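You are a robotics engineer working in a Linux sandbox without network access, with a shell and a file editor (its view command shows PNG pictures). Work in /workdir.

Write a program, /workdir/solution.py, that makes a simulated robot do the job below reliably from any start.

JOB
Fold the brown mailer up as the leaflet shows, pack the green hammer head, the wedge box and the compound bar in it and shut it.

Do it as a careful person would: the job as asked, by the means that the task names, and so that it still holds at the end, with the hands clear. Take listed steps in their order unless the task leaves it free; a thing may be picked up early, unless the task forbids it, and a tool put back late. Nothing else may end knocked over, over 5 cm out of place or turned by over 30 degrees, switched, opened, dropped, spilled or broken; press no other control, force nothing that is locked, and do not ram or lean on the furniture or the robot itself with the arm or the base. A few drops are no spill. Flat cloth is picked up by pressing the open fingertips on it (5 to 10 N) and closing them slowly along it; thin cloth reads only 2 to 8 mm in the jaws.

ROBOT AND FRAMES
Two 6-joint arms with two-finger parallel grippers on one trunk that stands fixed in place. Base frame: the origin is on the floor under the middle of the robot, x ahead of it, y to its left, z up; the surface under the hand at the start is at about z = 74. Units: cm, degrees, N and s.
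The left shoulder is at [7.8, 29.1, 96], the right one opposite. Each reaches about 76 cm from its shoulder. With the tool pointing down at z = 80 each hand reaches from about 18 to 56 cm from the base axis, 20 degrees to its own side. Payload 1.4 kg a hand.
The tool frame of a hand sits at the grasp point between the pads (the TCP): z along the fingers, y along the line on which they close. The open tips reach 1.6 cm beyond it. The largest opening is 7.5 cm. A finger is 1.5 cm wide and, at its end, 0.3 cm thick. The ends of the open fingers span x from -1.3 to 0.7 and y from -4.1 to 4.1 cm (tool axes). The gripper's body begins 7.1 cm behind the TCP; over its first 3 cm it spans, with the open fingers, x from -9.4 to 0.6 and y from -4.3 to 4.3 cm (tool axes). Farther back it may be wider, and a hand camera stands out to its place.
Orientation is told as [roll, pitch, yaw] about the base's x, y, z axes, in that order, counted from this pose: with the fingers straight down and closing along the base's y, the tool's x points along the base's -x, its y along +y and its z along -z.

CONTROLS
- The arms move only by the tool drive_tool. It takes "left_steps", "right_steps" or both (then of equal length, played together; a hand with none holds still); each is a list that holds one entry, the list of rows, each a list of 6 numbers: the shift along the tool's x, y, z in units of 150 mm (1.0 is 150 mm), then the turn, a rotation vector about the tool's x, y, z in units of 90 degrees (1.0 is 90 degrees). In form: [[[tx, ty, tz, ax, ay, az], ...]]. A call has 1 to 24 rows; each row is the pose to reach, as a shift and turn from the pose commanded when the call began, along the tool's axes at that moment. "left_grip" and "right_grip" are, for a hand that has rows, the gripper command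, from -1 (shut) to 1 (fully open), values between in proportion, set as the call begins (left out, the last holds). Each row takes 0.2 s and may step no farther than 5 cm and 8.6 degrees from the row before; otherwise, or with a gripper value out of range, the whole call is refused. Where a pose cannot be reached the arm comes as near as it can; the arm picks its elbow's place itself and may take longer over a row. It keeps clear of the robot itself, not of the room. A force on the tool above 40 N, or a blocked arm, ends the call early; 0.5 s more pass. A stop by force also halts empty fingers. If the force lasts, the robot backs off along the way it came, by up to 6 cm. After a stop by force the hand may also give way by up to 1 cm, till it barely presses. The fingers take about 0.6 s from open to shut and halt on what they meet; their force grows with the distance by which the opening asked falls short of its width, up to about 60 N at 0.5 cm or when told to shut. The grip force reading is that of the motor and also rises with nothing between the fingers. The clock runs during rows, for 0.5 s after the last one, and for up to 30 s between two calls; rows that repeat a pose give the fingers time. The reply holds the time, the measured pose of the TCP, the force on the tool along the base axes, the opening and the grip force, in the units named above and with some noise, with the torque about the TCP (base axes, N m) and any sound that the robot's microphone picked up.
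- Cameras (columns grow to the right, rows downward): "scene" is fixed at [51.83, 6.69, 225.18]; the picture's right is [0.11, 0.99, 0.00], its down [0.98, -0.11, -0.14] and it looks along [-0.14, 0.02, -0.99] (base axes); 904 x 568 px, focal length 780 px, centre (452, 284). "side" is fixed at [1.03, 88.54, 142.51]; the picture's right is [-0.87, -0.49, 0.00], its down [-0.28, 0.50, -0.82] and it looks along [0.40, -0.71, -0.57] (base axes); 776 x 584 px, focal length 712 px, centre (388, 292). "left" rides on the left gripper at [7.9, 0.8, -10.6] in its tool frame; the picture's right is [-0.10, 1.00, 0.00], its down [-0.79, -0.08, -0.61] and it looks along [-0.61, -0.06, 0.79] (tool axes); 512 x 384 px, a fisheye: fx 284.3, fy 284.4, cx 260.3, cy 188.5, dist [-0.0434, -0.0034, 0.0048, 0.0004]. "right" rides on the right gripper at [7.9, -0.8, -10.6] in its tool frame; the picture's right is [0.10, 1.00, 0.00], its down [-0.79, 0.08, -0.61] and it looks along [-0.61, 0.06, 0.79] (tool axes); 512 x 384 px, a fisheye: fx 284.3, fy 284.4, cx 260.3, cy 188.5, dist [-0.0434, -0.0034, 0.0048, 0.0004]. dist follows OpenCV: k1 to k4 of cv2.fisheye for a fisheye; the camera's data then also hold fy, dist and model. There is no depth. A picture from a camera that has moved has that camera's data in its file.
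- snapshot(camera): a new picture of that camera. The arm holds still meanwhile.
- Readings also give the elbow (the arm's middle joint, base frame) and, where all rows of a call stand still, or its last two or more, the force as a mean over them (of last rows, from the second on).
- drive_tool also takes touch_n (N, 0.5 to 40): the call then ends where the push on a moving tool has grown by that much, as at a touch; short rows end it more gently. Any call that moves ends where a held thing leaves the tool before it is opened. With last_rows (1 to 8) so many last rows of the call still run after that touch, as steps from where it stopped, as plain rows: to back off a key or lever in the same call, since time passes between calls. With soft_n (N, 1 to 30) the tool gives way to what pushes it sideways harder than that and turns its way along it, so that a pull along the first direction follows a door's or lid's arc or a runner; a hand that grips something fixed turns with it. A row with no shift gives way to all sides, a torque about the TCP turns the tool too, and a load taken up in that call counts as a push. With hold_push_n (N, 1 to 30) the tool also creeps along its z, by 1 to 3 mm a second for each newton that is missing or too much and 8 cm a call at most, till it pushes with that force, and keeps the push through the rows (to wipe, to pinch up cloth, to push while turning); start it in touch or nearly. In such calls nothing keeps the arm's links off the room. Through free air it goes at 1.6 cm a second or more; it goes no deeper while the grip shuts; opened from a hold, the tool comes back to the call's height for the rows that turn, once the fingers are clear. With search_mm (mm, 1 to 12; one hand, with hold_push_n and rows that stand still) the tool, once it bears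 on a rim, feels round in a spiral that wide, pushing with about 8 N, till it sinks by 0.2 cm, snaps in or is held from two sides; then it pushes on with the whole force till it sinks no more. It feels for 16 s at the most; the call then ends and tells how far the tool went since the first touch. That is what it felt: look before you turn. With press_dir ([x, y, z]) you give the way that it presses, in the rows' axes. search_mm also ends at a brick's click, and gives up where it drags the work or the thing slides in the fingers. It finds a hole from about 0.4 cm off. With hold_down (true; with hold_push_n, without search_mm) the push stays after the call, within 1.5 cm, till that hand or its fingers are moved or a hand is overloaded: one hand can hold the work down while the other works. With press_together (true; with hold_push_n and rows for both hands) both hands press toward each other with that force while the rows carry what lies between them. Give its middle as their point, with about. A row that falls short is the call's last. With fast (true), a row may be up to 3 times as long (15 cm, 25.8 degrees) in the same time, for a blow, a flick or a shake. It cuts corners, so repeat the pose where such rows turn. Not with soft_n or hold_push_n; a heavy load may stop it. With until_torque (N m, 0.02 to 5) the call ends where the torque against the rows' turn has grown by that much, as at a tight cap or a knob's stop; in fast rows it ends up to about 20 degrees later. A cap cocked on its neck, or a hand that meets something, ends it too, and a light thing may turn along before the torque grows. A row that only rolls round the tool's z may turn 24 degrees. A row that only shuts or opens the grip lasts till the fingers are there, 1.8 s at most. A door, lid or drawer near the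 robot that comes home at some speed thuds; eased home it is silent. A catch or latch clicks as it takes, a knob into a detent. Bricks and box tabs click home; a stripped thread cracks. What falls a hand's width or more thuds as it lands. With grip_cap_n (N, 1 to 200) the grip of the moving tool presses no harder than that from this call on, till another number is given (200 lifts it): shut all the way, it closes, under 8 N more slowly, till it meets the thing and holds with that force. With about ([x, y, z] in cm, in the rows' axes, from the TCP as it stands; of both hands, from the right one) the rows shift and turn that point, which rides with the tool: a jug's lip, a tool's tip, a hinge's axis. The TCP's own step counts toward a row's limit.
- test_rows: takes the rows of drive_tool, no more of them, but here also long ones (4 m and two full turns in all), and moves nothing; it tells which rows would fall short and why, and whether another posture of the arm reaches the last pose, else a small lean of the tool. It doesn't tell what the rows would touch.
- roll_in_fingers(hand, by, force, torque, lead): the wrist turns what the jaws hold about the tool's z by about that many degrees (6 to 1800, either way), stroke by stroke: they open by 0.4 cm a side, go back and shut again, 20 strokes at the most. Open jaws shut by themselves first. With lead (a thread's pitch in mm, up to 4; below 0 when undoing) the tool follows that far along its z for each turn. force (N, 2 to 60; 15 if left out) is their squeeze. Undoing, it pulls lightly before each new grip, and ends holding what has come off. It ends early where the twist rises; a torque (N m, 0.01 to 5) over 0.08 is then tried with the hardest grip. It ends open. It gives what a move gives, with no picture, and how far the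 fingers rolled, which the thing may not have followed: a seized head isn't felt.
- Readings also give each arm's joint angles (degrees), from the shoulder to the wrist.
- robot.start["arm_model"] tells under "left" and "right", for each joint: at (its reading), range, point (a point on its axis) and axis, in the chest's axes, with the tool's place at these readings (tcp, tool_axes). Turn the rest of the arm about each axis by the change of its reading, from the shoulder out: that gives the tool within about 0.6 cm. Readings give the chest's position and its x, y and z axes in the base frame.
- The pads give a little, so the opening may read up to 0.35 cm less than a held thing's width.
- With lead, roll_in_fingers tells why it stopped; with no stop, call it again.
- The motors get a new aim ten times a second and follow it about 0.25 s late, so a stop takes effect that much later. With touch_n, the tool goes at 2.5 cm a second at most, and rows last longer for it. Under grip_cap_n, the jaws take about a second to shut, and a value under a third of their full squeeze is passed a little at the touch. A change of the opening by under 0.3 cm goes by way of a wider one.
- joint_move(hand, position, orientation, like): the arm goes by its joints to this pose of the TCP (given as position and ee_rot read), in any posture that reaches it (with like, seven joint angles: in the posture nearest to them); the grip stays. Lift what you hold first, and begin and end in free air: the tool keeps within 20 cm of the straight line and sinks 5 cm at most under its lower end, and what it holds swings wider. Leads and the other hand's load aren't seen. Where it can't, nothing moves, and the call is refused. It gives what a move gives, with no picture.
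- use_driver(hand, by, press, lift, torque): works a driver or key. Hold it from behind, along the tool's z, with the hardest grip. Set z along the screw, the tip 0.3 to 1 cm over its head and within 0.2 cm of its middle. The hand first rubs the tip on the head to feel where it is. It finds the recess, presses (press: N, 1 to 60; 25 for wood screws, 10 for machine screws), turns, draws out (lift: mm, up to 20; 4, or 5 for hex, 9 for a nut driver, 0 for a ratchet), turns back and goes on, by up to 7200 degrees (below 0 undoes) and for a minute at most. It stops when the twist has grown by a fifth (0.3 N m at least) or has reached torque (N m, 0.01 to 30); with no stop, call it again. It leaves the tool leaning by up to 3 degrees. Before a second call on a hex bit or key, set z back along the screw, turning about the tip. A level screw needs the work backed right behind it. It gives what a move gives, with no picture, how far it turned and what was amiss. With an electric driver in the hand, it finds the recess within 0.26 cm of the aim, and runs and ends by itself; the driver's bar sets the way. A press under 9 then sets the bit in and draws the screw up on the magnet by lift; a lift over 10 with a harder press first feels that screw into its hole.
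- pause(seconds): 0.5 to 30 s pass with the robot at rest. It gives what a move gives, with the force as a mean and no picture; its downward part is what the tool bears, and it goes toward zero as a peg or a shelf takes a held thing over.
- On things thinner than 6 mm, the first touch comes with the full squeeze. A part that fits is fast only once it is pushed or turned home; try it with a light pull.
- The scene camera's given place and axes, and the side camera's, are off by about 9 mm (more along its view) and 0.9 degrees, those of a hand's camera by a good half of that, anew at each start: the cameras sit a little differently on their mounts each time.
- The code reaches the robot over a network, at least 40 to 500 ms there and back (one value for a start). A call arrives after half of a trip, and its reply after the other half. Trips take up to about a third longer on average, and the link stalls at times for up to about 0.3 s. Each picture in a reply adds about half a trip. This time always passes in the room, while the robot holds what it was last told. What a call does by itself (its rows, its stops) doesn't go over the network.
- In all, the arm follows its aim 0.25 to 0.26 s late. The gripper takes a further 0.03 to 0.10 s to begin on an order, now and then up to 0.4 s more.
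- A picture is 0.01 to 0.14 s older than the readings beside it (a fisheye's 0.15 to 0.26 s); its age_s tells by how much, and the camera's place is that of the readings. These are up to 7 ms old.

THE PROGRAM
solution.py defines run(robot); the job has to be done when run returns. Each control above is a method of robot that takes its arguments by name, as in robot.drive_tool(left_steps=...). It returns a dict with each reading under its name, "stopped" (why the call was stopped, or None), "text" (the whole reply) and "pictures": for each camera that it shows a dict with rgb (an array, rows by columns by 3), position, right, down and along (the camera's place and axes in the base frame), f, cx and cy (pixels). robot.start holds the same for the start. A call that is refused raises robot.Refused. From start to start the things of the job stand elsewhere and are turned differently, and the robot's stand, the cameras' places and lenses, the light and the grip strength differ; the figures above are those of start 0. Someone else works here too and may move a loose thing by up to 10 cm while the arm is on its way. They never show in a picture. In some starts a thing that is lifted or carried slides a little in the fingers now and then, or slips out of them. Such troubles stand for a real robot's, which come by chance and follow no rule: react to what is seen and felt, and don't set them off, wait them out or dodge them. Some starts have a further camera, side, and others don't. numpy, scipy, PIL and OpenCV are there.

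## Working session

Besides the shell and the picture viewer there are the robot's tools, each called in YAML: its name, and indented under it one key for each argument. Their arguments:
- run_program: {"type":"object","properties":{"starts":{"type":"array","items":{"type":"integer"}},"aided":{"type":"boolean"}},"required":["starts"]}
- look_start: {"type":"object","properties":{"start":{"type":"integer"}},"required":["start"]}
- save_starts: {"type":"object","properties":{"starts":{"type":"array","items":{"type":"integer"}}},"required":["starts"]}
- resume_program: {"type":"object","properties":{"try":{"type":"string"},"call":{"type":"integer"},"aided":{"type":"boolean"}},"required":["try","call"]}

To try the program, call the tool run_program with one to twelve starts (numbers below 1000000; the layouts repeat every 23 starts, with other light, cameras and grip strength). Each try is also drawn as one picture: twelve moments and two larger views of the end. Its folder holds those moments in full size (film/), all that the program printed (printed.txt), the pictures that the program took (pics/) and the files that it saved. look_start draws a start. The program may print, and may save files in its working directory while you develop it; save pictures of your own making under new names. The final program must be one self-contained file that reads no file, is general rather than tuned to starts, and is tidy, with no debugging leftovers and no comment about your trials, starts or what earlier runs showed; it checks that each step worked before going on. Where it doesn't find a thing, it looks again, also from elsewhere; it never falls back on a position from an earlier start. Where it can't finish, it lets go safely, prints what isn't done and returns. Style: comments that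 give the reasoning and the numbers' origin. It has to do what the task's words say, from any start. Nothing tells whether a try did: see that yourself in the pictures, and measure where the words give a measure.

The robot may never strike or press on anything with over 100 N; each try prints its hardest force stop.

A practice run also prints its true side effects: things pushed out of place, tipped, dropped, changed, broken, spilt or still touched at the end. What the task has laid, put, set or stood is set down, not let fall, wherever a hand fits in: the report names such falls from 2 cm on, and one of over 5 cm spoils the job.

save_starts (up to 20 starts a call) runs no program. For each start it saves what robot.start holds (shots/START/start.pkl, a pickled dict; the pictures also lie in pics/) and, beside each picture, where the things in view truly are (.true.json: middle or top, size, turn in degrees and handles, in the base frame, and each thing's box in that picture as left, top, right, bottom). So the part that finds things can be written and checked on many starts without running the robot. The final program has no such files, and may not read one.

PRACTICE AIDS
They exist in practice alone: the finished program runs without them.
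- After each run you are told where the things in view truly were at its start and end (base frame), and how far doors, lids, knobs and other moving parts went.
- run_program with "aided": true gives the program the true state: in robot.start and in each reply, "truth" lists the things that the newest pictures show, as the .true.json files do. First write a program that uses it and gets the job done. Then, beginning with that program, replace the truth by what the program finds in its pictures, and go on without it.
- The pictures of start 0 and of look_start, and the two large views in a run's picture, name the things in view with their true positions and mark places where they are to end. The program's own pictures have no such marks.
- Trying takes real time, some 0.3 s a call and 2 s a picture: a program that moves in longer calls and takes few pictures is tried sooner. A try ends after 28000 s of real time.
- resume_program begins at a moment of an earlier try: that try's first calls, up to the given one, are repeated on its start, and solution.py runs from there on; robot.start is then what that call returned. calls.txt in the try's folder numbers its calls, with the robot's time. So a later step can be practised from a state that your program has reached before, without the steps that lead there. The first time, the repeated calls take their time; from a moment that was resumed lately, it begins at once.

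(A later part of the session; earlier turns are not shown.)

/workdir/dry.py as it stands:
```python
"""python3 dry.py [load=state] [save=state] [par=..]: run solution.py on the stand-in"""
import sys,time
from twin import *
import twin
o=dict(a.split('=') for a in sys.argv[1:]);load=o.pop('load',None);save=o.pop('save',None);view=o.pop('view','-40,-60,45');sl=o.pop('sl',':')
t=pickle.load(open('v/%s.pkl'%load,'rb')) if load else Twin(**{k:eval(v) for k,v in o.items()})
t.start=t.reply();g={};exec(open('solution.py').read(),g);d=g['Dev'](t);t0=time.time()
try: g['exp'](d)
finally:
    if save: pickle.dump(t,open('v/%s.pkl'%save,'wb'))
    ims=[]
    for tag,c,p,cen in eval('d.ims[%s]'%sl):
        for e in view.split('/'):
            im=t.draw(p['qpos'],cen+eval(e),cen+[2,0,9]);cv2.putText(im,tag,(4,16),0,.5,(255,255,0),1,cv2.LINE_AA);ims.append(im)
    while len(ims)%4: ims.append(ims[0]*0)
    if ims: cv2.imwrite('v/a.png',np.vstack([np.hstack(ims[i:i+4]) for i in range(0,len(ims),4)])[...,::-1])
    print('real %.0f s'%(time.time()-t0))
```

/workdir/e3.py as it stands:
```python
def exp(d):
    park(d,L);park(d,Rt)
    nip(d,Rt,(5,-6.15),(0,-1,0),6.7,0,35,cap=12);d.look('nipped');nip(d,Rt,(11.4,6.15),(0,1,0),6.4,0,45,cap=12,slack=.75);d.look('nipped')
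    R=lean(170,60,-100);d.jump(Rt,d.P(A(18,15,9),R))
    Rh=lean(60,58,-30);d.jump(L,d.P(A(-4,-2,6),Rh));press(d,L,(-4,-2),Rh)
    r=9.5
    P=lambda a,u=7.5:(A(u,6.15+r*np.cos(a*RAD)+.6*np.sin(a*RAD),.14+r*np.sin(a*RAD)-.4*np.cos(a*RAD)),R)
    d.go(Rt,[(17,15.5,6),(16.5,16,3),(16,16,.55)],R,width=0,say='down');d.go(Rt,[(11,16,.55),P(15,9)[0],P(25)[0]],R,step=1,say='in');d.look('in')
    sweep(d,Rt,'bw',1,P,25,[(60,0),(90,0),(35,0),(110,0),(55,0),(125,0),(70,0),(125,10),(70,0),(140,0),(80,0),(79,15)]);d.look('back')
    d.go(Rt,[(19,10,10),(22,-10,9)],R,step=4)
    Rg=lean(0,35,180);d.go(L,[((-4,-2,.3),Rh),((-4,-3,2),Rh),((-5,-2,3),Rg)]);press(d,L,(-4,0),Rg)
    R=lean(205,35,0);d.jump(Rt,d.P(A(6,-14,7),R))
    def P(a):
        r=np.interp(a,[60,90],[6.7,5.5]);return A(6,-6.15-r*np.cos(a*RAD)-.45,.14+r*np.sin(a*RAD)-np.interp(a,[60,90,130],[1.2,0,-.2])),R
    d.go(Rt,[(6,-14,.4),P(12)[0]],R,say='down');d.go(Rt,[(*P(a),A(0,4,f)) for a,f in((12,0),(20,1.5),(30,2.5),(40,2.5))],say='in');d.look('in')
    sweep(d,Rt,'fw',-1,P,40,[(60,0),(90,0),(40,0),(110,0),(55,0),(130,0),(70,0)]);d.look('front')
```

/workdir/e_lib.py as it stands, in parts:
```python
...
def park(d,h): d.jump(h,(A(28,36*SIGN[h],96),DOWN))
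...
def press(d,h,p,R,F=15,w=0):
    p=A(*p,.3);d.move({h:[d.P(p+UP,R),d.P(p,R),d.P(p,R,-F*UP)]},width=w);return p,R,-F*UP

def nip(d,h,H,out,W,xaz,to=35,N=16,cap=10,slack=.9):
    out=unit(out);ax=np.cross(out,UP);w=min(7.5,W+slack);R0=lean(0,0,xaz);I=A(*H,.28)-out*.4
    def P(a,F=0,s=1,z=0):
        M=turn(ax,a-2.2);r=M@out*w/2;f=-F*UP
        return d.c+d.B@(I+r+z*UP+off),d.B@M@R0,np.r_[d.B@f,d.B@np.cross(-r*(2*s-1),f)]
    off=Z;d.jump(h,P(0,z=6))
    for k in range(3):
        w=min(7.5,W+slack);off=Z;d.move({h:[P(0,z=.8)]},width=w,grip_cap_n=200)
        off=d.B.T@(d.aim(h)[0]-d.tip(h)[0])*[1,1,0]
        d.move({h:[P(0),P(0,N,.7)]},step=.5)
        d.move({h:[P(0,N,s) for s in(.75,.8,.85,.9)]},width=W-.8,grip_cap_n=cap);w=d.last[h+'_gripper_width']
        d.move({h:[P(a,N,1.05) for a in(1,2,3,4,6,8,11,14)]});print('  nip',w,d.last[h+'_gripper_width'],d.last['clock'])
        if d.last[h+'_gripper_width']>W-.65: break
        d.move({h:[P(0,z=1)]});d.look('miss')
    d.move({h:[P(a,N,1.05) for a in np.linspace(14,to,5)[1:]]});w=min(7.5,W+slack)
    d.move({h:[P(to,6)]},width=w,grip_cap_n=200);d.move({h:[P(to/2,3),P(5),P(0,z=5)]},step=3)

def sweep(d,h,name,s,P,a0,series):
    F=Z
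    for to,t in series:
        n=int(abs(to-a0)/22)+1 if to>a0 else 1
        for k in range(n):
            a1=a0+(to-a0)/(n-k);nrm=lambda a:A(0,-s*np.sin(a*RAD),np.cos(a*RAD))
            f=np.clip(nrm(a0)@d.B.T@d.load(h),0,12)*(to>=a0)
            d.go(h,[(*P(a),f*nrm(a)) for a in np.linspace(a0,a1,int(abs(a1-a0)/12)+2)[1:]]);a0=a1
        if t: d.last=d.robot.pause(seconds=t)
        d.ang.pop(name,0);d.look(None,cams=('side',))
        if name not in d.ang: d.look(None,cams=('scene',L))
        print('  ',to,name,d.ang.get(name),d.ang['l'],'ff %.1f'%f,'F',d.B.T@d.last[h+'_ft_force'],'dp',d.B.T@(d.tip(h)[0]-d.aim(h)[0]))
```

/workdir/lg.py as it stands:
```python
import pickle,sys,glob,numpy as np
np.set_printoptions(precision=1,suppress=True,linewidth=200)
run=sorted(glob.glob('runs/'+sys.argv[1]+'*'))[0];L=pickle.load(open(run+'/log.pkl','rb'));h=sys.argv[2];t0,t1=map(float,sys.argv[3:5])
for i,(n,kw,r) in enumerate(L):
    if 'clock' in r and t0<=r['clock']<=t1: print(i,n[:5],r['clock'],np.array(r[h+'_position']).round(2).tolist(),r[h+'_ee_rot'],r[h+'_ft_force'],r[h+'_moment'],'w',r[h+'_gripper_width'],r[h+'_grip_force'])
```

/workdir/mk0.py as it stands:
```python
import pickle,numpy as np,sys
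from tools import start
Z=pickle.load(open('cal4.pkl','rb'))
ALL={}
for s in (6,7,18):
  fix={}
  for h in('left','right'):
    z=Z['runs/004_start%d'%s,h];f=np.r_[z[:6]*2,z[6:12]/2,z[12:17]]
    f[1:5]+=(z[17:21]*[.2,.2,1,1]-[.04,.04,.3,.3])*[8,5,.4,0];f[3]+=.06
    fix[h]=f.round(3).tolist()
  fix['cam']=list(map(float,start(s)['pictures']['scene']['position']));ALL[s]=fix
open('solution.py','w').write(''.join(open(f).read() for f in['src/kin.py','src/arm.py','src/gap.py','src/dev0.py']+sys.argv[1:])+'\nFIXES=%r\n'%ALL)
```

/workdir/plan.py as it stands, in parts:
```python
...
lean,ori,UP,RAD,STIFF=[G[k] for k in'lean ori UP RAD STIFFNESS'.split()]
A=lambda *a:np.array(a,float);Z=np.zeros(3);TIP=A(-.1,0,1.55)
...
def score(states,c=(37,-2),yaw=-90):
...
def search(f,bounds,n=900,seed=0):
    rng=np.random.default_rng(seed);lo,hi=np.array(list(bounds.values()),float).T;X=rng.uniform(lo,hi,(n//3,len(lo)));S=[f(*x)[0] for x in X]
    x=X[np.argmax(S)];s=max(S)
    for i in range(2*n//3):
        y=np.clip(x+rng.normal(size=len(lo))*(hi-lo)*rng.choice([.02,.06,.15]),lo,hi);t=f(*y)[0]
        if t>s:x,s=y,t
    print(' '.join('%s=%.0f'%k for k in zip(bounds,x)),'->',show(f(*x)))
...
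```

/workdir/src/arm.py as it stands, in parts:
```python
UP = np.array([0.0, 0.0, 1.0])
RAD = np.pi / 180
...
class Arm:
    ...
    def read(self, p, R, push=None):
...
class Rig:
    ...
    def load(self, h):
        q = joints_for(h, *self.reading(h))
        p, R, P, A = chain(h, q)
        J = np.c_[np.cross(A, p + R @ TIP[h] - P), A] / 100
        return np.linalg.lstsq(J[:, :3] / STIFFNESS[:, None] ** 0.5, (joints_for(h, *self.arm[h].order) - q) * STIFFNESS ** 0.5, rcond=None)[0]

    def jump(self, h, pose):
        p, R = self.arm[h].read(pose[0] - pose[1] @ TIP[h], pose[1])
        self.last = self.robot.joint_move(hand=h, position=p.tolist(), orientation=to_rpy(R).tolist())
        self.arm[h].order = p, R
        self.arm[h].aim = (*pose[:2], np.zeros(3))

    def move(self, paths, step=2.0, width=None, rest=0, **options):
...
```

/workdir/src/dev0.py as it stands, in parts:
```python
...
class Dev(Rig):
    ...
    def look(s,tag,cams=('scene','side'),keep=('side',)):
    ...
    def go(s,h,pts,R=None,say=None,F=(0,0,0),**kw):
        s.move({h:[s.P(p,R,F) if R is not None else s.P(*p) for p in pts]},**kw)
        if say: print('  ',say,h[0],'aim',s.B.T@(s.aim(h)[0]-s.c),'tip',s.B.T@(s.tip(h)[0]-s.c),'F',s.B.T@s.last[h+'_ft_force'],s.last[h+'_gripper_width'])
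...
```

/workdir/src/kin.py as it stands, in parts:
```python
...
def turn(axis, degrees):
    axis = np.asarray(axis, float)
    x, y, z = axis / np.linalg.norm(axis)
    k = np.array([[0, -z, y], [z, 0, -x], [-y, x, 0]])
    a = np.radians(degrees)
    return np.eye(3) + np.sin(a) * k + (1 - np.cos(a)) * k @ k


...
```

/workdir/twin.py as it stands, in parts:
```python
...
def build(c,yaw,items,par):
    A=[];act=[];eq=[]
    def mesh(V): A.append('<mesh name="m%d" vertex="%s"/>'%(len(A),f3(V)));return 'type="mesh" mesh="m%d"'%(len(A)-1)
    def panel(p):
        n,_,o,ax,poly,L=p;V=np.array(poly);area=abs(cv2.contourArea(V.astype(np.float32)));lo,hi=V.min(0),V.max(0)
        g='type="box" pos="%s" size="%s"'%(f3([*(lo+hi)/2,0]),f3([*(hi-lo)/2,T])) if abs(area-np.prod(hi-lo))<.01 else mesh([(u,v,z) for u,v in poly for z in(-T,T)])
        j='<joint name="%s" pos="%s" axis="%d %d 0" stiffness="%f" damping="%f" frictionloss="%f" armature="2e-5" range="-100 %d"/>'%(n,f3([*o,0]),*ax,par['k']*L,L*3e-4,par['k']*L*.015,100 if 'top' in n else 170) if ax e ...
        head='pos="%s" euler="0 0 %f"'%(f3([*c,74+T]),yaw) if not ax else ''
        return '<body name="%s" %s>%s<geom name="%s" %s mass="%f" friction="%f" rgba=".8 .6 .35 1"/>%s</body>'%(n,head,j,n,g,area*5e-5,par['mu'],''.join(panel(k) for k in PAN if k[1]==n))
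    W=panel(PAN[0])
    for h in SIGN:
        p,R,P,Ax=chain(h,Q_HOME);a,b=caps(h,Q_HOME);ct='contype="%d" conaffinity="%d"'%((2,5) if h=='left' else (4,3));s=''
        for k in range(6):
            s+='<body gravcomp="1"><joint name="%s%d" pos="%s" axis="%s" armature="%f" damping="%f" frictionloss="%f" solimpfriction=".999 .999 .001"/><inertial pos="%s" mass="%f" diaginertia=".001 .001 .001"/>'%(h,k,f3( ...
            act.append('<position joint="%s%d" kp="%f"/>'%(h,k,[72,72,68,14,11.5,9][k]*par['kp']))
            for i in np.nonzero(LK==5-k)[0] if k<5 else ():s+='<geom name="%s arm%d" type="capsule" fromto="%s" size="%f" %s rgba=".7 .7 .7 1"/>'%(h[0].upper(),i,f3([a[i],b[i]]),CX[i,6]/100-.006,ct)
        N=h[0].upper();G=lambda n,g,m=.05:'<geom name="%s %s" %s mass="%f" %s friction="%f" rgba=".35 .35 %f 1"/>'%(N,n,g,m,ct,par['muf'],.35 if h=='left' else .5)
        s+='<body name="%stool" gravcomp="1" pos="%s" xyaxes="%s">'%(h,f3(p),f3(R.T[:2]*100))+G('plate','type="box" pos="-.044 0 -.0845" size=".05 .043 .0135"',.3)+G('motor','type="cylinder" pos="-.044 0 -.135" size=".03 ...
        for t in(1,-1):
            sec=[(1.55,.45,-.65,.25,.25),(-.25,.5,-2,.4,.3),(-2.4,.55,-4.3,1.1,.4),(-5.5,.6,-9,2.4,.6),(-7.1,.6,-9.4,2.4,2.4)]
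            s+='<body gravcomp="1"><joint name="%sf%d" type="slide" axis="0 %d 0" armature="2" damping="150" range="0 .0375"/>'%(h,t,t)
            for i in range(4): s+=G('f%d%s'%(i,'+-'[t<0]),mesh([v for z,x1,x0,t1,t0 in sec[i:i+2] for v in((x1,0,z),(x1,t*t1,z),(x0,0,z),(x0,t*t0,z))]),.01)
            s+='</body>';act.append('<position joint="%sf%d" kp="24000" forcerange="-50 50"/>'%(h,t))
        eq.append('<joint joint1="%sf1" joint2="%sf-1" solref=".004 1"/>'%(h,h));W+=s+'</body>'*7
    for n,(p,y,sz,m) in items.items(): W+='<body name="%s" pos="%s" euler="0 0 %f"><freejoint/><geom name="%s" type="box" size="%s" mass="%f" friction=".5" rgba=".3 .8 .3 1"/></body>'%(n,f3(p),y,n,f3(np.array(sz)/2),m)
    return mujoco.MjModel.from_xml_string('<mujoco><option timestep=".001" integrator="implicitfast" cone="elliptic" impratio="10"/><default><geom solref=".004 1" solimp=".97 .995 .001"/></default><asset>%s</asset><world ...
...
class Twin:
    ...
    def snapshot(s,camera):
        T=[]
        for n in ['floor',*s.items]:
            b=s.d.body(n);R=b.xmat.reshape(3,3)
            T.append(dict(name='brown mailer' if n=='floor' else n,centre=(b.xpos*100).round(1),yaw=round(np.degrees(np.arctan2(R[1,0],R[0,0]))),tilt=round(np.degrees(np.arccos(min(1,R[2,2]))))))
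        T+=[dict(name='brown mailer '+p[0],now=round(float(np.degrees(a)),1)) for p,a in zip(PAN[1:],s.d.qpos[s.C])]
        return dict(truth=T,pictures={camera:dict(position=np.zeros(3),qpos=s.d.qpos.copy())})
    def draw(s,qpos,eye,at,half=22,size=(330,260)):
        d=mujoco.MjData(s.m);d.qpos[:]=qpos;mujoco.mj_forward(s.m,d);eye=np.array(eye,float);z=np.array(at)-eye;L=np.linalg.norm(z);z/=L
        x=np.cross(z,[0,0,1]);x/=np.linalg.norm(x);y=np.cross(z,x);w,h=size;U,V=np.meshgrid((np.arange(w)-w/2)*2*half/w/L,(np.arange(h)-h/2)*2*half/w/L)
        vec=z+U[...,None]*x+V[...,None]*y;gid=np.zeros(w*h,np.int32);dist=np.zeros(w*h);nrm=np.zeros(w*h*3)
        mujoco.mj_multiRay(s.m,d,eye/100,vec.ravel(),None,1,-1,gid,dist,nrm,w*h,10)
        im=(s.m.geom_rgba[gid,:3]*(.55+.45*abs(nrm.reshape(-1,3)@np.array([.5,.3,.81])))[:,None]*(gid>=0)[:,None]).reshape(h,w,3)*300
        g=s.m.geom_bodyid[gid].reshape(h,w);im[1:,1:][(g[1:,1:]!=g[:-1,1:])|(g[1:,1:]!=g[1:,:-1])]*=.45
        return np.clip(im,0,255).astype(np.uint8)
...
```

```bash
cd /workdir && sed -i 's/Rh=lean(60,58,-30)/Rh=lean(25,62,-65)/; s/(22,-10,9)/(22,-2,12)/' e3.py && python3 mk0.py e_lib.py e3.py && python3 dry.py c=37.3,-3.6 yaw=-98 sl=:0 2>&1 | cut -c1-200|grep "|"
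```

```text
      R f0:floor=18 R f0:fw=36 R f0:table=17 | 
      R f0:rbe=38 R f0:row=18 R f0:table=0 | 
      L f0:floor=18 R f0:rlw=2 R f1:rlw=5 | 
      L f0:floor=21 L f3:lbe=3 L plate:llw=10 L plate:low=13 R f0:lid=13 R f0:rlw=8 R f1:rlw=4 R f2:rlw=5 R f3:rlw=6 R plate:rlw=16 | bodyr=2.7
      L f0:floor=16 R f0:fw=4 R f1:fw=4 | bodyr=2.5
      L f0:floor=8 R arm10:tf=0 R f0:fw=6 R f1:fw=5 | 
```

run_program:
  starts: [18]
  aided: true

```text
start 18: the program ran to its end; ended at 152 s after 104 calls; force stops 0; side effects: post box is still touched; picture: runs/020_start18/film.png
truly, at the start (base frame, cm): brown mailer middle [37.3, -3.6, 74.1], turned -98.0 degrees; green hammer head middle [37.7, 41.1, 75.1], turned 177.0 degrees; brown mailer inside top [37.7, -3.7, 74.3], turned -98.0 degrees; wedge box middle [49.4, -35.2, 74.9], turned -61.0 degrees; compound bar middle [31.2, -35.1, 74.9], turned -4.0 degrees; brown mailer left front ear middle [29.7, 10.3, 74.1], turned to -0.0 degrees (shut 90.0, open 0.0); brown mailer left outer wall middle [39.1, 10.0, 74.1], turned to 0.0 degrees (shut 90.0, open 0.0); brown mailer left wall top middle [39.6, 13.6, 74.1], turned to 0.0 degrees (shut 90.0, open 0.0); brown mailer front wall middle [27.9, -2.3, 74.1], turned to 0.0 degrees (shut 90.0, open 0.0); brown mailer left inner wall middle [40.1, 17.2, 74.1], turned to 0.0 degrees (shut 90.0, open 0.0); brown mailer left back ear middle [48.3, 7.8, 74.1], turned to 0.0 degrees (shut 90.0, open 0.0); brown mailer back wall middle [46.7, -4.9, 74.1], turned to -0.0 degrees (shut 90.0, open 0.0); brown mailer right front ear middle [26.3, -15.0, 74.1], turned to -0.0 degrees (shut 90.0, open 0.0); brown mailer right outer wall middle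 [35.4, -17.2, 74.1], turned to 0.0 degrees (shut 90.0, open 0.0); brown mailer left lid wing middle [57.6, 5.4, 74.1], turned to 0.0 degrees (shut 90.0, open 0.0); brown mailer lid middle [56.0, -6.2, 74.1], turned to -0.0 degrees (shut 90.0, open 0.0)
truly, at the end (base frame, cm): brown mailer middle [37.3, -3.4, 74.1], turned -98.0 degrees; green hammer head middle [37.7, 41.1, 75.1], turned 177.0 degrees; brown mailer inside top [37.7, -3.5, 74.3], turned -98.0 degrees; wedge box middle [49.4, -35.2, 74.9], turned -61.0 degrees; compound bar middle [31.2, -35.1, 74.9], turned -4.0 degrees; brown mailer right front ear middle [26.4, -14.8, 74.7], turned to 0.0 degrees (shut 90.0, open 0.0); brown mailer left outer wall middle [39.1, 10.1, 74.2], turned to 0.0 degrees (shut 90.0, open 0.0); brown mailer front wall middle [28.0, -2.2, 74.7], turned to 10.1 degrees (shut 90.0, open 0.0); brown mailer back wall middle [46.8, -4.7, 74.1], turned to 0.0 degrees (shut 90.0, open 0.0); brown mailer left front ear middle [29.8, 10.4, 74.7], turned to -0.0 degrees (shut 90.0, open 0.0); brown mailer left wall top middle [39.6, 13.8, 74.2], turned to -0.0 degrees (shut 90.0, open 0.0); brown mailer left back ear middle [48.3, 8.0, 74.2], turned to 0.1 degrees (shut 90.0, open 0.0); brown mailer right outer wall middle [35.5, -17.0, 74.1], turned to 0.0 degrees (shut 90.0, open 0.0); brown mailer right wall top middle [35.0, -20.7, 74.2], turned to 0.1 degrees (shut 90.0, open 0.0); brown mailer left inner wall middle [40.1, 17.4, 74.2], turned to -0.0 degrees (shut 90.0, open 0.0); brown mailer right inner wall middle [34.6, -24.3, 74.2], turned to -0.0 degrees (shut 90.0, open 0.0)
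truly, parts that move: brown mailer left front ear turns from 90 (shut) to 0 (open) degrees: -0 at the start, -0 to -0 on the way, -0 at the end; brown mailer left outer wall turns from 90 (shut) to 0 (open) degrees: 0 at the start, 0 to 0.1 on the way, 0 at the end; brown mailer left wall top turns from 90 (shut) to 0 (open) degrees: 0 at the start, 0 to 0 on the way, -0 at the end; brown mailer front wall turns from 90 (shut) to 0 (open) degrees: 0 at the start, 0 to 14 on the way, 10.1 at the end; brown mailer left inner wall turns from 90 (shut) to 0 (open) degrees: 0 at the start, 0 to 0 on the way, -0 at the end; brown mailer left back ear turns from 90 (shut) to 0 (open) degrees: 0 at the start, 0 to 0.1 on the way, 0.1 at the end; brown mailer back wall turns from 90 (shut) to 0 (open) degrees: -0 at the start, -0.1 to -0 on the way, 0 at the end; brown mailer right front ear turns from 90 (shut) to 0 (open) degrees: -0 at the start, -0 to -0 on the way, 0 at the end
  nip 6.74 6.68 13.0
nipped t 18.7 [37.4 -3.7] -98.0 0 fw=6.5 
  nip 6.93 5.83 28.7
nipped t 35.5 [37.3 -3.4] -98.0 0 fw=6.7 
   down r aim [16.   16.    0.55] tip [16.05 16.02  0.87] F [ 0.36 -4.7   2.1 ] 0.0
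   in r aim [ 7.5  15.01  3.79] tip [ 7.64 15.    3.55] F [ 1.18  4.51 -3.6 ] 0.0
in t 46.7 [37.3 -3.4] -98.0 0 fw=6.7 
   60 bw 0.0 0.0 ff 0.7 F [ 0.68  2.32 -0.6 ] dp [ 0.08 -0.23 -0.07]
   90 bw 0.0 0.0 ff 0.0 F [ 0.47  1.68 -0.3 ] dp [ 0.1   0.   -0.05]
   35 bw 0.0 0.0 ff 0.0 F [ 0.29 -4.2   2.4 ] dp [-0.06 -0.12  0.07]
   110 bw 0.0 0.0 ff 0.0 F [-0.05  1.81 -1.7 ] dp [ 0.09 -0.04 -0.05]
   55 bw 0.0 0.0 ff 0.0 F [-0.18 -3.76  1.2 ] dp [ 0.05 -0.01  0.11]
   125 bw 0.0 0.0 ff 0.0 F [ 0.29  1.55 -0.6 ] dp [ 0.02  0.01 -0.11]
   70 bw 0.0 0.0 ff 0.0 F [-0.19 -2.25  0.6 ] dp [-0.08  0.02  0.09]
   125 bw 0.0 0.0 ff 0.1 F [-0.35  0.35  0.2 ] dp [ 0.05 -0.06 -0.16]
   70 bw 0.0 0.0 ff 0.0 F [ 0.42 -3.68  1.1 ] dp [-0.22 -0.01  0.06]
   140 bw 0.0 0.0 ff 0.0 F [0.58 0.89 2.8 ] dp [-0.02  0.18  0.27]
   80 bw 0.0 0.0 ff 0.0 F [-0.7  -5.05  1.4 ] dp [ 0.06 -0.08  0.05]
   79 bw 0.0 0.0 ff 0.0 F [ 0.24 -1.68 -0.2 ] dp [0.02 0.04 0.06]
back t 112.3 [37.3 -3.4] -98.0 0 fw=6.8 
   down r aim [  6.   -13.15   0.33] tip [  6.19 -13.39   0.45] F [-0.58 -0.89  1.  ] 0.0
   in r aim [  6.   -11.73   3.25] tip [ 4.59 -9.43  4.2 ] F [-0.26 -0.34 -3.1 ] 0.0
in t 127.8 [37.3 -3.4] -98.0 0 fw=10.2 
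   60 fw 10.2 0.0 ff 0.5 F [ 0.88 -4.12  0.6 ] dp [-0.13  0.16  0.06]
   90 fw 10.2 0.0 ff 0.0 F [ 0.69 -2.02  0.5 ] dp [-0.08 -0.05 -0.04]
   40 fw 10.2 0.0 ff 0.0 F [ 1.77 -0.36  1.  ] dp [-0.1   0.05 -0.03]
   110 fw 10.1 0.0 ff 0.1 F [ 0.1 -1.4  0.1] dp [-0.07  0.08  0.05]
   55 fw 10.1 0.0 ff 0.0 F [-0.94  1.69  0.  ] dp [-0.05  0.11 -0.05]
   130 fw 10.1 0.0 ff 0.0 F [ 0.33 -3.08  0.3 ] dp [0.04 0.1  0.05]
   70 fw 10.1 0.0 ff 0.0 F [-0.11  2.21  0.5 ] dp [-0.17 -0.04 -0.04]
front t 150.3 [37.3 -3.4] -98.0 0 fw=10.1
```

```bash
cd /workdir && python3 lg.py 020 right 6 36; python3 lg.py 020 right 122 130;  python3 lg.py 020 left 122 130; python3 - <<'E'
import pickle
L=pickle.load(open('runs/020_start18/log.pkl','rb'))
for n,kw,r in L[7:11]: print(r['text'][-420:],'\n--')
E
```

```text
6 drive 7.2 [27.2, -7.37, 77.14] [-3.7, 1.6, 79.8] [0.0, 0.1, 2.5] [-0.08, 0.02, -0.03] w 7.52 0.1
7 drive 9.0 [27.0, -7.57, 75.93] [-3.3, 1.8, 80.0] [-0.8, 0.1, 15.1] [-0.06, -0.38, 0.0] w 7.52 0.0
8 drive 10.6 [27.09, -7.6, 75.94] [-3.4, 1.9, 80.1] [-0.3, 0.7, 16.2] [-0.02, -0.49, -0.03] w 6.74 12.7
9 drive 13.0 [27.6, -7.77, 76.75] [10.5, 3.1, 80.6] [-3.8, -0.2, 15.7] [-0.02, -0.84, 0.03] w 6.68 9.4
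10 drive 15.1 [28.69, -7.94, 77.62] [32.6, 3.4, 81.9] [0.6, -0.1, 15.1] [0.0, -0.35, 0.0] w 5.92 0.0
11 drive 16.3 [28.07, -7.93, 78.25] [33.9, 3.7, 81.8] [2.6, 2.3, 5.9] [0.02, -0.17, 0.03] w 7.48 0.1
12 drive 18.7 [27.36, -7.73, 80.96] [-3.6, 1.6, 79.9] [1.5, 1.0, -2.4] [0.03, -0.02, 0.04] w 7.52 0.1
15 joint 21.0 [44.93, -16.84, 82.18] [1.5, 2.8, 79.9] [-3.2, -1.4, 0.7] [0.01, -0.02, -0.04] w 7.52 0.1
16 drive 22.4 [45.15, -16.68, 77.05] [1.7, 2.8, 80.0] [-0.6, 0.4, 0.4] [-0.03, 0.05, -0.03] w 7.09 0.1
17 drive 24.2 [44.7, -16.46, 75.82] [1.9, 2.6, 80.3] [4.8, 3.1, 17.1] [0.06, 0.7, -0.06] w 7.08 0.1
18 drive 25.8 [44.68, -16.39, 75.83] [1.9, 2.8, 80.5] [3.1, 1.2, 15.3] [0.11, 0.48, -0.11] w 6.93 8.7
19 drive 28.7 [44.03, -16.2, 76.47] [-12.0, 2.0, 79.8] [-2.0, -1.1, 17.4] [0.13, 0.35, -0.04] w 5.83 0.0
20 drive 31.6 [42.52, -16.01, 77.32] [-43.2, -0.2, 78.8] [0.1, -1.0, 13.7] [0.03, 0.12, 0.01] w 5.67 0.2
21 drive 32.8 [42.99, -15.95, 78.05] [-45.1, -0.1, 78.5] [2.1, -1.0, 2.7] [0.01, -0.04, -0.01] w 7.1 0.0
22 drive 35.5 [44.5, -16.38, 80.76] [2.3, 3.3, 80.1] [-2.3, -0.2, -2.1] [0.0, -0.05, 0.0] w 7.15 0.0
75 drive 122.7 [31.82, -25.86, 86.18] [57.8, 5.2, -17.9] [0.6, -0.2, -1.5] [0.01, -0.01, 0.01] w 0.0 31.3
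76 joint 124.4 [22.87, -8.63, 82.05] [17.5, -28.0, 74.4] [-0.8, -0.3, 0.0] [0.04, 0.02, -0.03] w 0.0 31.8
77 drive 126.2 [23.39, -8.88, 75.43] [17.9, -28.4, 74.6] [-0.8, 0.7, 1.0] [0.04, 0.01, -0.04] w 0.0 31.5
78 drive 127.8 [27.43, -7.87, 79.17] [12.6, -31.9, 77.0] [-0.3, 0.3, -3.1] [0.05, 0.02, -0.05] w 0.0 30.9
81 drive 130.0 [26.94, -9.09, 79.86] [16.5, -28.4, 75.3] [-4.2, -0.3, 0.6] [-0.02, -0.08, -0.02] w 0.0 31.9
75 drive 122.7 [37.19, 1.7, 75.81] [-2.5, -35.5, -95.8] [-3.4, 3.6, 19.5] [-0.07, -0.02, -0.09] w 0.0 42.7
76 joint 124.4 [37.31, 1.82, 75.83] [-2.5, -35.5, -95.6] [-3.3, 1.5, 19.0] [0.02, -0.05, 0.03] w 0.0 43.4
77 drive 126.2 [37.23, 1.74, 75.82] [-2.5, -35.5, -95.7] [-1.7, 0.6, 17.1] [-0.03, -0.06, -0.03] w 0.0 43.0
78 drive 127.8 [37.24, 1.74, 75.82] [-2.5, -35.6, -95.7] [-1.9, 1.5, 18.3] [-0.01, -0.02, -0.02] w 0.0 42.4
81 drive 130.0 [37.24, 1.74, 75.82] [-2.5, -35.6, -95.7] [-1.6, 2.2, 18.5] [0.01, -0.11, 0.01] w 0.0 43.2
ee_rot: [-3.3, 1.8, 80.0]
right_ft_force: [-0.8, 0.1, 15.1]
right_moment: [-0.06, -0.38, 0.0]
right_gripper_width: 7.52
right_grip_force: 0.0
right_joint angles: [52.7, 34.2, 0.0, 115.2, 30.7, 93.7, -27.3]
right_elbow: [15.95, -16.54, 117.55]
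right joints allow a turn about the tool's z of: [50.0, -30.0]
chest position: [-0.01, -0.0, 96.01]
chest axes: [[1.0, 0.0, 0.0002], [0.0, 1.0, -0.0001], [-0.0002, 0.0001, 1.0]] 
--
_rot: [-3.4, 1.9, 80.1]
right_ft_force: [-0.3, 0.7, 16.2]
right_moment: [-0.02, -0.49, -0.03]
right_gripper_width: 6.74
right_grip_force: 12.7
right_joint angles: [52.6, 34.4, 0.0, 114.9, 30.9, 93.9, -27.5]
right_elbow: [16.28, -16.58, 117.69]
right joints allow a turn about the tool's z of: [50.0, -30.0]
chest position: [-0.0, -0.0, 96.01]
chest axes: [[1.0, 0.0, 0.0002], [0.0, 1.0, -0.0001], [-0.0002, 0.0001, 1.0]] 
--
rot: [10.5, 3.1, 80.6]
right_ft_force: [-3.8, -0.2, 15.7]
right_moment: [-0.02, -0.84, 0.03]
right_gripper_width: 6.68
right_grip_force: 9.4
right_joint angles: [46.7, 39.6, 0.0, 104.2, 44.7, 83.1, -34.1]
right_elbow: [18.51, -16.12, 116.28]
right joints allow a turn about the tool's z of: [160.0, -80.0]
chest position: [-0.01, 0.01, 96.01]
chest axes: [[1.0, 0.0, 0.0002], [0.0, 1.0, -0.0001], [-0.0002, 0.0001, 1.0]] 
--
ght_ee_rot: [32.6, 3.4, 81.9]
right_ft_force: [0.6, -0.1, 15.1]
right_moment: [0.0, -0.35, 0.0]
right_gripper_width: 5.92
right_grip_force: 0.0
right_joint angles: [38.8, 54.0, 0.0, 82.2, 69.5, 68.9, -47.0]
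right_elbow: [24.01, -15.4, 111.57]
right joints allow a turn about the tool's z of: [170.0, -70.0]
chest position: [-0.0, -0.0, 96.01]
chest axes: [[1.0, 0.0, 0.0001], [0.0, 1.0, -0.0001], [-0.0001, 0.0001, 1.0]] 
--
```

```bash
cd /workdir && cat > t.py <<'E'
from plan import *
def l2(tv,tu,x): # lean components: towards +v, towards -u
    return turn([1,0,0],tv)@turn([0,1,0],tu)@lean(0,0,x)
for c in ((40,0),(43,0)):
  for tv in (10,20):
    def f(u,tu,hu,htu,htv):
        H=(A(hu,0.5,.3),l2(htv,htu,180),A(0,0,-16));R=l2(tv,tu,0)
        return score([(H,(A(u,-14,0),R,A(0,0,-2))),(H,(A(u,-13,0),R,A(0,7,2))),(H,(A(u,-6.6,5.5),R,A(0,7,0))),(H,(A(u,-2.6,4.5),R,A(0,6,-5)))],c,-90)
    search(f,dict(u=(2,8),tu=(0,45),hu=(-5,-2),htu=(-45,0),htv=(-3,3)),n=300)
E
python3 t.py
```

```text
u=8 tu=15 hu=-5 htu=-45 htv=0 -> 6.7 arm=10.2 hand=7.0 bodyl=7.4 bodyr=6.8 tabl=6.7
u=2 tu=45 hu=-4 htu=-39 htv=1 -> 2.2 hand=4.0 bodyr=2.2 tabr=4.3
u=8 tu=30 hu=-4 htu=-40 htv=0 -> 7.6 arm=10.5 hand=7.6 bodyl=7.6 bodyr=7.6 tabl=7.6 tabr=8.8
u=7 tu=32 hu=-4 htu=-36 htv=-1 -> 7.5 arm=10.1 hand=7.5 bodyl=7.7 bodyr=7.5 limr=10.1 tabl=8.5 tabr=7.7
```

```bash
cd /workdir && python3 - <<'E'
s=open('e_lib.py').read()
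s=s.replace("d.move({h:[P(0),P(0,N,.7)]},step=.5)","d.move({h:[P(0),P(0,N,.7)]},step=.5);d.robot.snapshot(camera=h)")
s=s.replace("width=W-.8,grip_cap_n=cap);w=d.last[h+'_gripper_width']","width=0,grip_cap_n=cap);w=d.last[h+'_gripper_width'];d.robot.snapshot(camera=h)")
s=s.replace("    d.move({h:[P(a,N,1.05) for a in np.linspace(14,to,5)[1:]]});","    for b in range(17,to+1,6): d.move({h:[P(a,N,1.05) for a in(b-1,b+1,b+3)]});print('   ',b+3,d.last[h+'_gripper_width'],d.last[h+'_grip_force'])\n    ")
s=s.replace("d.go(h,[(*P(a),f*nrm(a))","d.go(h,[(*P(a),f*nrm(a)-(to>a0)*bias*nrm(a-90))").replace("a0,series):","a0,series,bias=0):")
s+='''def l2(tv,tu,x): return turn([1,0,0],tv)@turn([0,1,0],tu)@lean(0,0,x)
'''
open('e_lib.py','w').write(s)
E
cat > e3.py <<'E'
def exp(d):
    park(d,L);park(d,Rt)
    nip(d,Rt,(5,-6.15),(0,-1,0),6.7,0,24,N=23,cap=13);d.look('nipped')
    R=l2(12,25,0);d.go(Rt,[(7,-14,4)],R,width=0)
    Rh=l2(0,-35,180);d.jump(L,d.P(A(-4,1,6),Rh));press(d,L,(-4,1),Rh,17)
    def P(a):
        r=np.interp(a,[60,90],[6.7,5.5]);return A(7,-6.15-r*np.cos(a*RAD)-.3,.14+r*np.sin(a*RAD)-np.interp(a,[60,90,130],[1.2,0,-.2])),R
    d.go(Rt,[((7,-14,.4),R,Z),((7,-13.8,.2),R,-3*UP),((7,-13,.2),R,A(0,3,-3))],say='down');d.go(Rt,[(*P(a),A(0,g,f)) for a,g,f in((12,7,-1),(20,7,1),(30,7,2),(40,6,2))],say='in');d.look('in')
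    sweep(d,Rt,'fw',-1,P,40,[(60,0),(90,0),(40,0),(110,0),(55,0),(120,0),(60,0),(120,10),(60,0),(135,0),(70,0)],2);d.look('front')
    Rb=lean(175,60,-95);d.go(Rt,[(10,-9,10)],R,step=4);d.jump(Rt,d.P(A(20,10,8),Rb))
    Rp=l2(0,-20,180)
    d.go(L,[((-4,1,.3),Rh),((-4,0,9),Rh),((-5,-6.15,9),Rp)],step=3);d.go(L,[(-4,-6.15,3.5)],Rp,width=4);d.move({L:[]},width=0,rest=2)
    c,B=d.c,d.B;d.go(L,[(-4,-6.15,8)],turn([1,0,0],15)@Rp,say='up');d.look('lifted');d.c,d.B=c,B
    r=6.2
    P=lambda a,u=7.5:(A(u,6.15+r*np.cos(a*RAD)+.6*np.sin(a*RAD),.14+r*np.sin(a*RAD)-.4*np.cos(a*RAD)),Rb)
    d.go(Rt,[P(25,18),P(25)],step=3)
    d.go(L,[(-4,-6.15,3.5)],turn([1,0,0],8)@Rp);d.move({L:[]},width=4,rest=2);d.look('down');d.c,d.B=c,B
    d.go(L,[((-5,-6.5,9),Rp),((-4,1,9),Rh)],step=3);d.go(L,[(-3,1,3)],Rh,width=0);press(d,L,(-3,1),Rh,17);d.look('held')
    sweep(d,Rt,'bw',1,P,25,[(60,0),(90,0),(40,0)]);d.look('back')
    Rs=l2(0,-40,180);d.go(L,[((-3,1,.3),Rh),((-3,0,2),Rh),((-15,0,2),Rs)],step=3);press(d,L,(-15,0),Rs,17)
    sweep(d,Rt,'bw',1,P,40,[(90,0),(120,0),(70,0),(135,0),(80,0)]);d.look('back')
    d.go(Rt,[P(70),P(70,19)],step=3);d.look('end')
E
python3 mk0.py e_lib.py e3.py && python3 dry.py c=41.8,-.3 yaw=-93 view=10,-60,45 2>&1 | cut -c1-200|tail -54
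```

```text
  nip 6.91 6.63 11.5
    20 6.51 13.0
    26 6.39 13.0
nipped t 16.9 [43.6 -0.4] -91 0 fw=9 
      R f0:floor=24 R f0:fw=50 R f0:table=16 | 
   down r aim [  7.  -13.    0.2] tip [  7.12 -14.16   0.26] F [ 2.11 -9.26  9.8 ] -0.08
   in r aim [  7.   -11.58   3.25] tip [  7.13 -11.36   3.45] F [ 1.03 -8.27 -0.  ] -0.09
in t 24.4 [43.8 -0.3] -90 0 fw=36.9 
      L f0:floor=9 R f0:fw=6 R f0:table=9 | 
   60 fw 51.5 -0.0 ff 4.1 F [ 0.61 -8.57  1.65] dp [ 0.03 -0.73 -0.08]
   90 fw 91.1 -0.0 ff 4.5 F [ 1.06 -7.77  4.12] dp [-0.03  0.1   0.37]
   40 fw 50.9 -0.0 ff 0.0 F [0.74 1.35 1.5 ] dp [-0.06  0.19  0.2 ]
   110 fw 99.3 -0.0 ff 4.0 F [ 1.02 -7.71  5.63] dp [ 0.19 -1.05 -0.14]
   55 fw 59.1 -0.0 ff 0.0 F [-0.44  2.76 -0.46] dp [ 0.03  0.06 -0.07]
   120 fw 109.0 -0.0 ff 4.0 F [ 0.93 -7.2   6.02] dp [ 0.17 -1.16 -0.18]
   60 fw 68.9 -0.0 ff 0.0 F [-0.41  2.71 -0.43] dp [ 0.04  0.06 -0.08]
   120 fw 105.8 -0.0 ff 3.1 F [ 1.14 -6.99  5.64] dp [ 0.24 -1.55 -0.34]
   60 fw 68.9 -0.0 ff 0.0 F [-0.41  2.71 -0.43] dp [ 0.04  0.06 -0.08]
   135 fw 132.1 -0.0 ff 6.3 F [ 0.56 -6.06  5.96] dp [ 0.24 -0.78 -0.39]
   70 fw 92.1 -0.0 ff 0.0 F [-0.4   2.71 -0.36] dp [ 0.04  0.06 -0.08]
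front t 49.0 [43.9 -0.3] -90 0 fw=92.1 
      L f0:floor=9 R f0:fw=7 R f1:fw=4 | 
   up l aim [-4.   -6.15  8.  ] tip [-4.25 -6.45  7.63] F [ 0.78  2.26 -0.35] 0.26
lifted t 57.0 [44.4 -0.1] -90 3 bw=-4.9 fw=78.9 l=-2.5 low=-1.2 row=-1.2 
      L f0:floor=9 L f0:fw=7 L f1:fw=8 | 
down t 60.9 [42.7  3.4] -85 4 fw=92.1 l=-1.5 lbe=1.2 llw=1.6 low=2.9 rbe=24.3 
      L f0:fw=16 L f1:fw=16 R f0:rbe=3 R f1:rbe=2 | 
held t 65.0 [42.6  3.5] -85 0 bw=6 fw=92.1 l=-2.5 rbe=35.2 
      L f0:floor=10 R f0:rbe=1 R f1:rbe=1 | 
   60 bw 7.1 -2.4 ff 1.4 F [ 2.77  7.08 -0.67] dp [0.7  0.35 0.02]
   90 bw 0.6 -0.9 ff 0.6 F [ 1.35  4.42 -0.58] dp [ 0.11 -0.17 -0.14]
   40 bw 0.0 -0.0 ff 0.0 F [-0.62 -8.92  2.77] dp [-0.47 -0.42  0.98]
back t 70.5 [42.6  3.5] -85 0 fw=92.1 rbe=78.6 
      L f0:floor=10 R f0:rbe=3 R f1:rbe=2 R f2:rbe=4 | 
   90 bw 0.6 -0.9 ff 0.0 F [ 1.35  4.41 -0.56] dp [ 0.18  0.07 -0.04]
   120 bw 0.6 -0.9 ff 0.0 F [ 1.24  3.54 -0.71] dp [ 0.16  0.06 -0.06]
   70 bw 0.6 -0.9 ff 0.0 F [-1.14 -4.93  0.49] dp [-0.2  -0.09  0.08]
   135 bw 0.6 -0.9 ff 0.0 F [ 1.2   3.1  -0.78] dp [ 0.15  0.05 -0.07]
   80 bw 0.6 -0.9 ff 0.0 F [-1.13 -4.72  0.57] dp [-0.19 -0.08  0.1 ]
back t 84.5 [42.4  4.1] -85 0 fw=92.1 rbe=78.4 
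      L f0:floor=17 L f0:low=9 R f1:rbe=2 R f2:rbe=5 | 
end t 86.0 [42.4  4.1] -85 0 fw=92.1 rbe=78.4 
      L f0:low=9 | 
real 14 s
```

View /workdir/v/a.png

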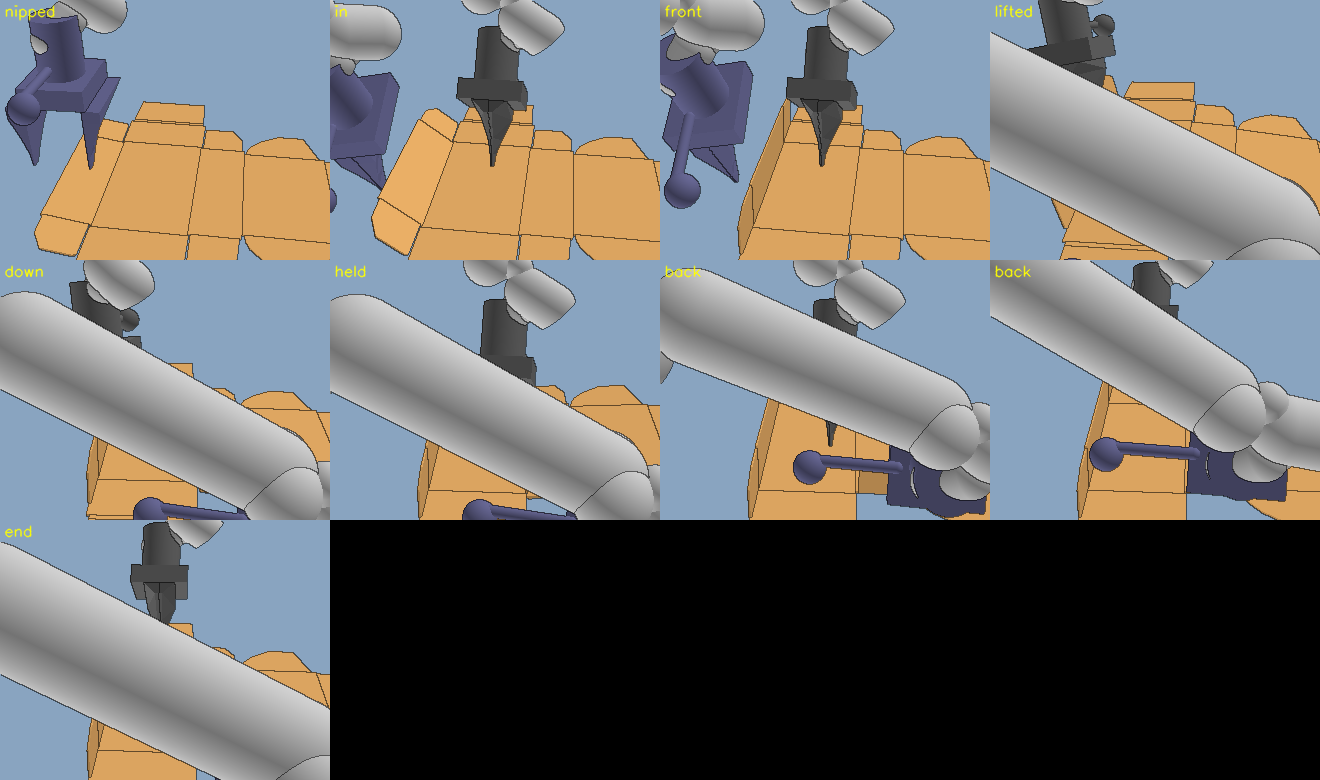

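```bash
cd /workdir && python3 - <<'E'
s=open('twin.py').read()
s=s.replace('''<geom name="%s arm%d" type="capsule"''','''<geom name="%s arm%d" group="3" type="capsule"''').replace("vec.ravel(),None,1","vec.ravel(),np.array([1,1,1,0,0,0],np.uint8),1").replace("muf=1.","muf=.65")
open('twin.py','w').write(s)
s=open('e3.py').read()
s=s.replace("[(-4,-6.15,8)],turn([1,0,0],15)","[(-4,-6.15,9)],turn([1,0,0],28)").replace("[P(25,18),P(25)]","[P(10,18),P(10,6)]").replace("P,25,[(60","P,10,[(60")
open('e3.py','w').write(s)
E
python3 mk0.py e_lib.py e3.py && python3 dry.py c=41.8,-.3 yaw=-93 view=50,-40,45 2>&1 | cut -c1-200|grep -v " fw "
```

```text
  nip 6.83 6.44 11.5
    20 6.36 13.0
    26 6.25 13.0
nipped t 16.9 [43.  -0.2] -93 0 fw=8.9 
      R f0:floor=24 R f0:fw=54 R f0:table=21 | 
   down r aim [  7.  -13.    0.2] tip [  7.21 -12.88   0.27] F [ 1.34 -4.64  4.22] -0.09
   in r aim [  7.   -11.58   3.25] tip [  7.2  -11.46   3.41] F [ 1.28 -8.44  0.25] -0.09
in t 24.4 [43.  -0.2] -93 0 fw=38.9 
      L f0:floor=9 R f0:fw=7 R f0:table=8 | 
front t 49.0 [43.2 -0.2] -92 0 fw=86.6 
      L f0:floor=9 R f0:fw=8 R f1:fw=5 | 
   up l aim [-4.   -6.15  9.  ] tip [-4.27 -6.5   8.47] F [ 0.98  2.23 -0.64] 0.26
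lifted t 57.2 [44.3  0.1] -92 10 bw=-4.8 fw=73.2 l=-2.3 low=-1.2 row=-1.2 
      L f0:floor=9 L f0:fw=7 L f1:fw=7 | 
down t 61.1 [42.8  7. ] -89 0 fw=86.6 rbe=10.6 riw=10.1 rwt=9.9 
      L f0:fw=16 L f1:fw=16 R cam:riw=4 R f0:rbe=4 R f1:rbe=3 | 
held t 65.2 [42.8  7. ] -89 0 fw=86.6 rbe=10.6 riw=10.1 rwt=9.9 
      L f0:floor=9 R f0:rbe=0 | 
   60 bw 0.0 -0.0 ff 0.0 F [ 0.48  4.21 -0.39] dp [0.16 0.1  0.03]
   90 bw 0.0 -0.0 ff 0.0 F [ 0.47  4.05 -0.67] dp [ 0.15  0.07 -0.07]
   40 bw 0.0 -0.0 ff 0.0 F [-0.39 -4.73  0.5 ] dp [-0.17 -0.11 -0.05]
back t 71.8 [42.8  7. ] -89 0 fw=86.6 rbe=12 riw=10.1 rwt=9.9 
      L f0:floor=9 R f0:rbe=4 | 
   90 bw 0.0 -0.0 ff 0.2 F [ 0.46  4.03 -0.67] dp [ 0.12 -0.04 -0.1 ]
   120 bw 0.0 -0.0 ff 0.0 F [ 0.52  3.32 -0.78] dp [ 0.14  0.06 -0.08]
   70 bw 0.0 -0.0 ff 0.0 F [-0.37 -4.35  0.58] dp [-0.16 -0.07  0.04]
   135 bw 0.0 -0.0 ff 0.0 F [ 0.52  2.95 -0.86] dp [ 0.13  0.04 -0.09]
   80 bw 0.0 -0.0 ff 0.0 F [-0.34 -4.26  0.66] dp [-0.15 -0.06  0.07]
back t 85.8 [42.7  7.2] -89 0 fw=86.6 rbe=12 riw=10.1 rwt=9.9 
      L f0:floor=21 L f0:low=5 | 
end t 87.3 [42.7  7.2] -89 0 fw=86.6 rbe=12 riw=10.1 rwt=9.9 
      L f0:low=5 | 
real 16 s
```

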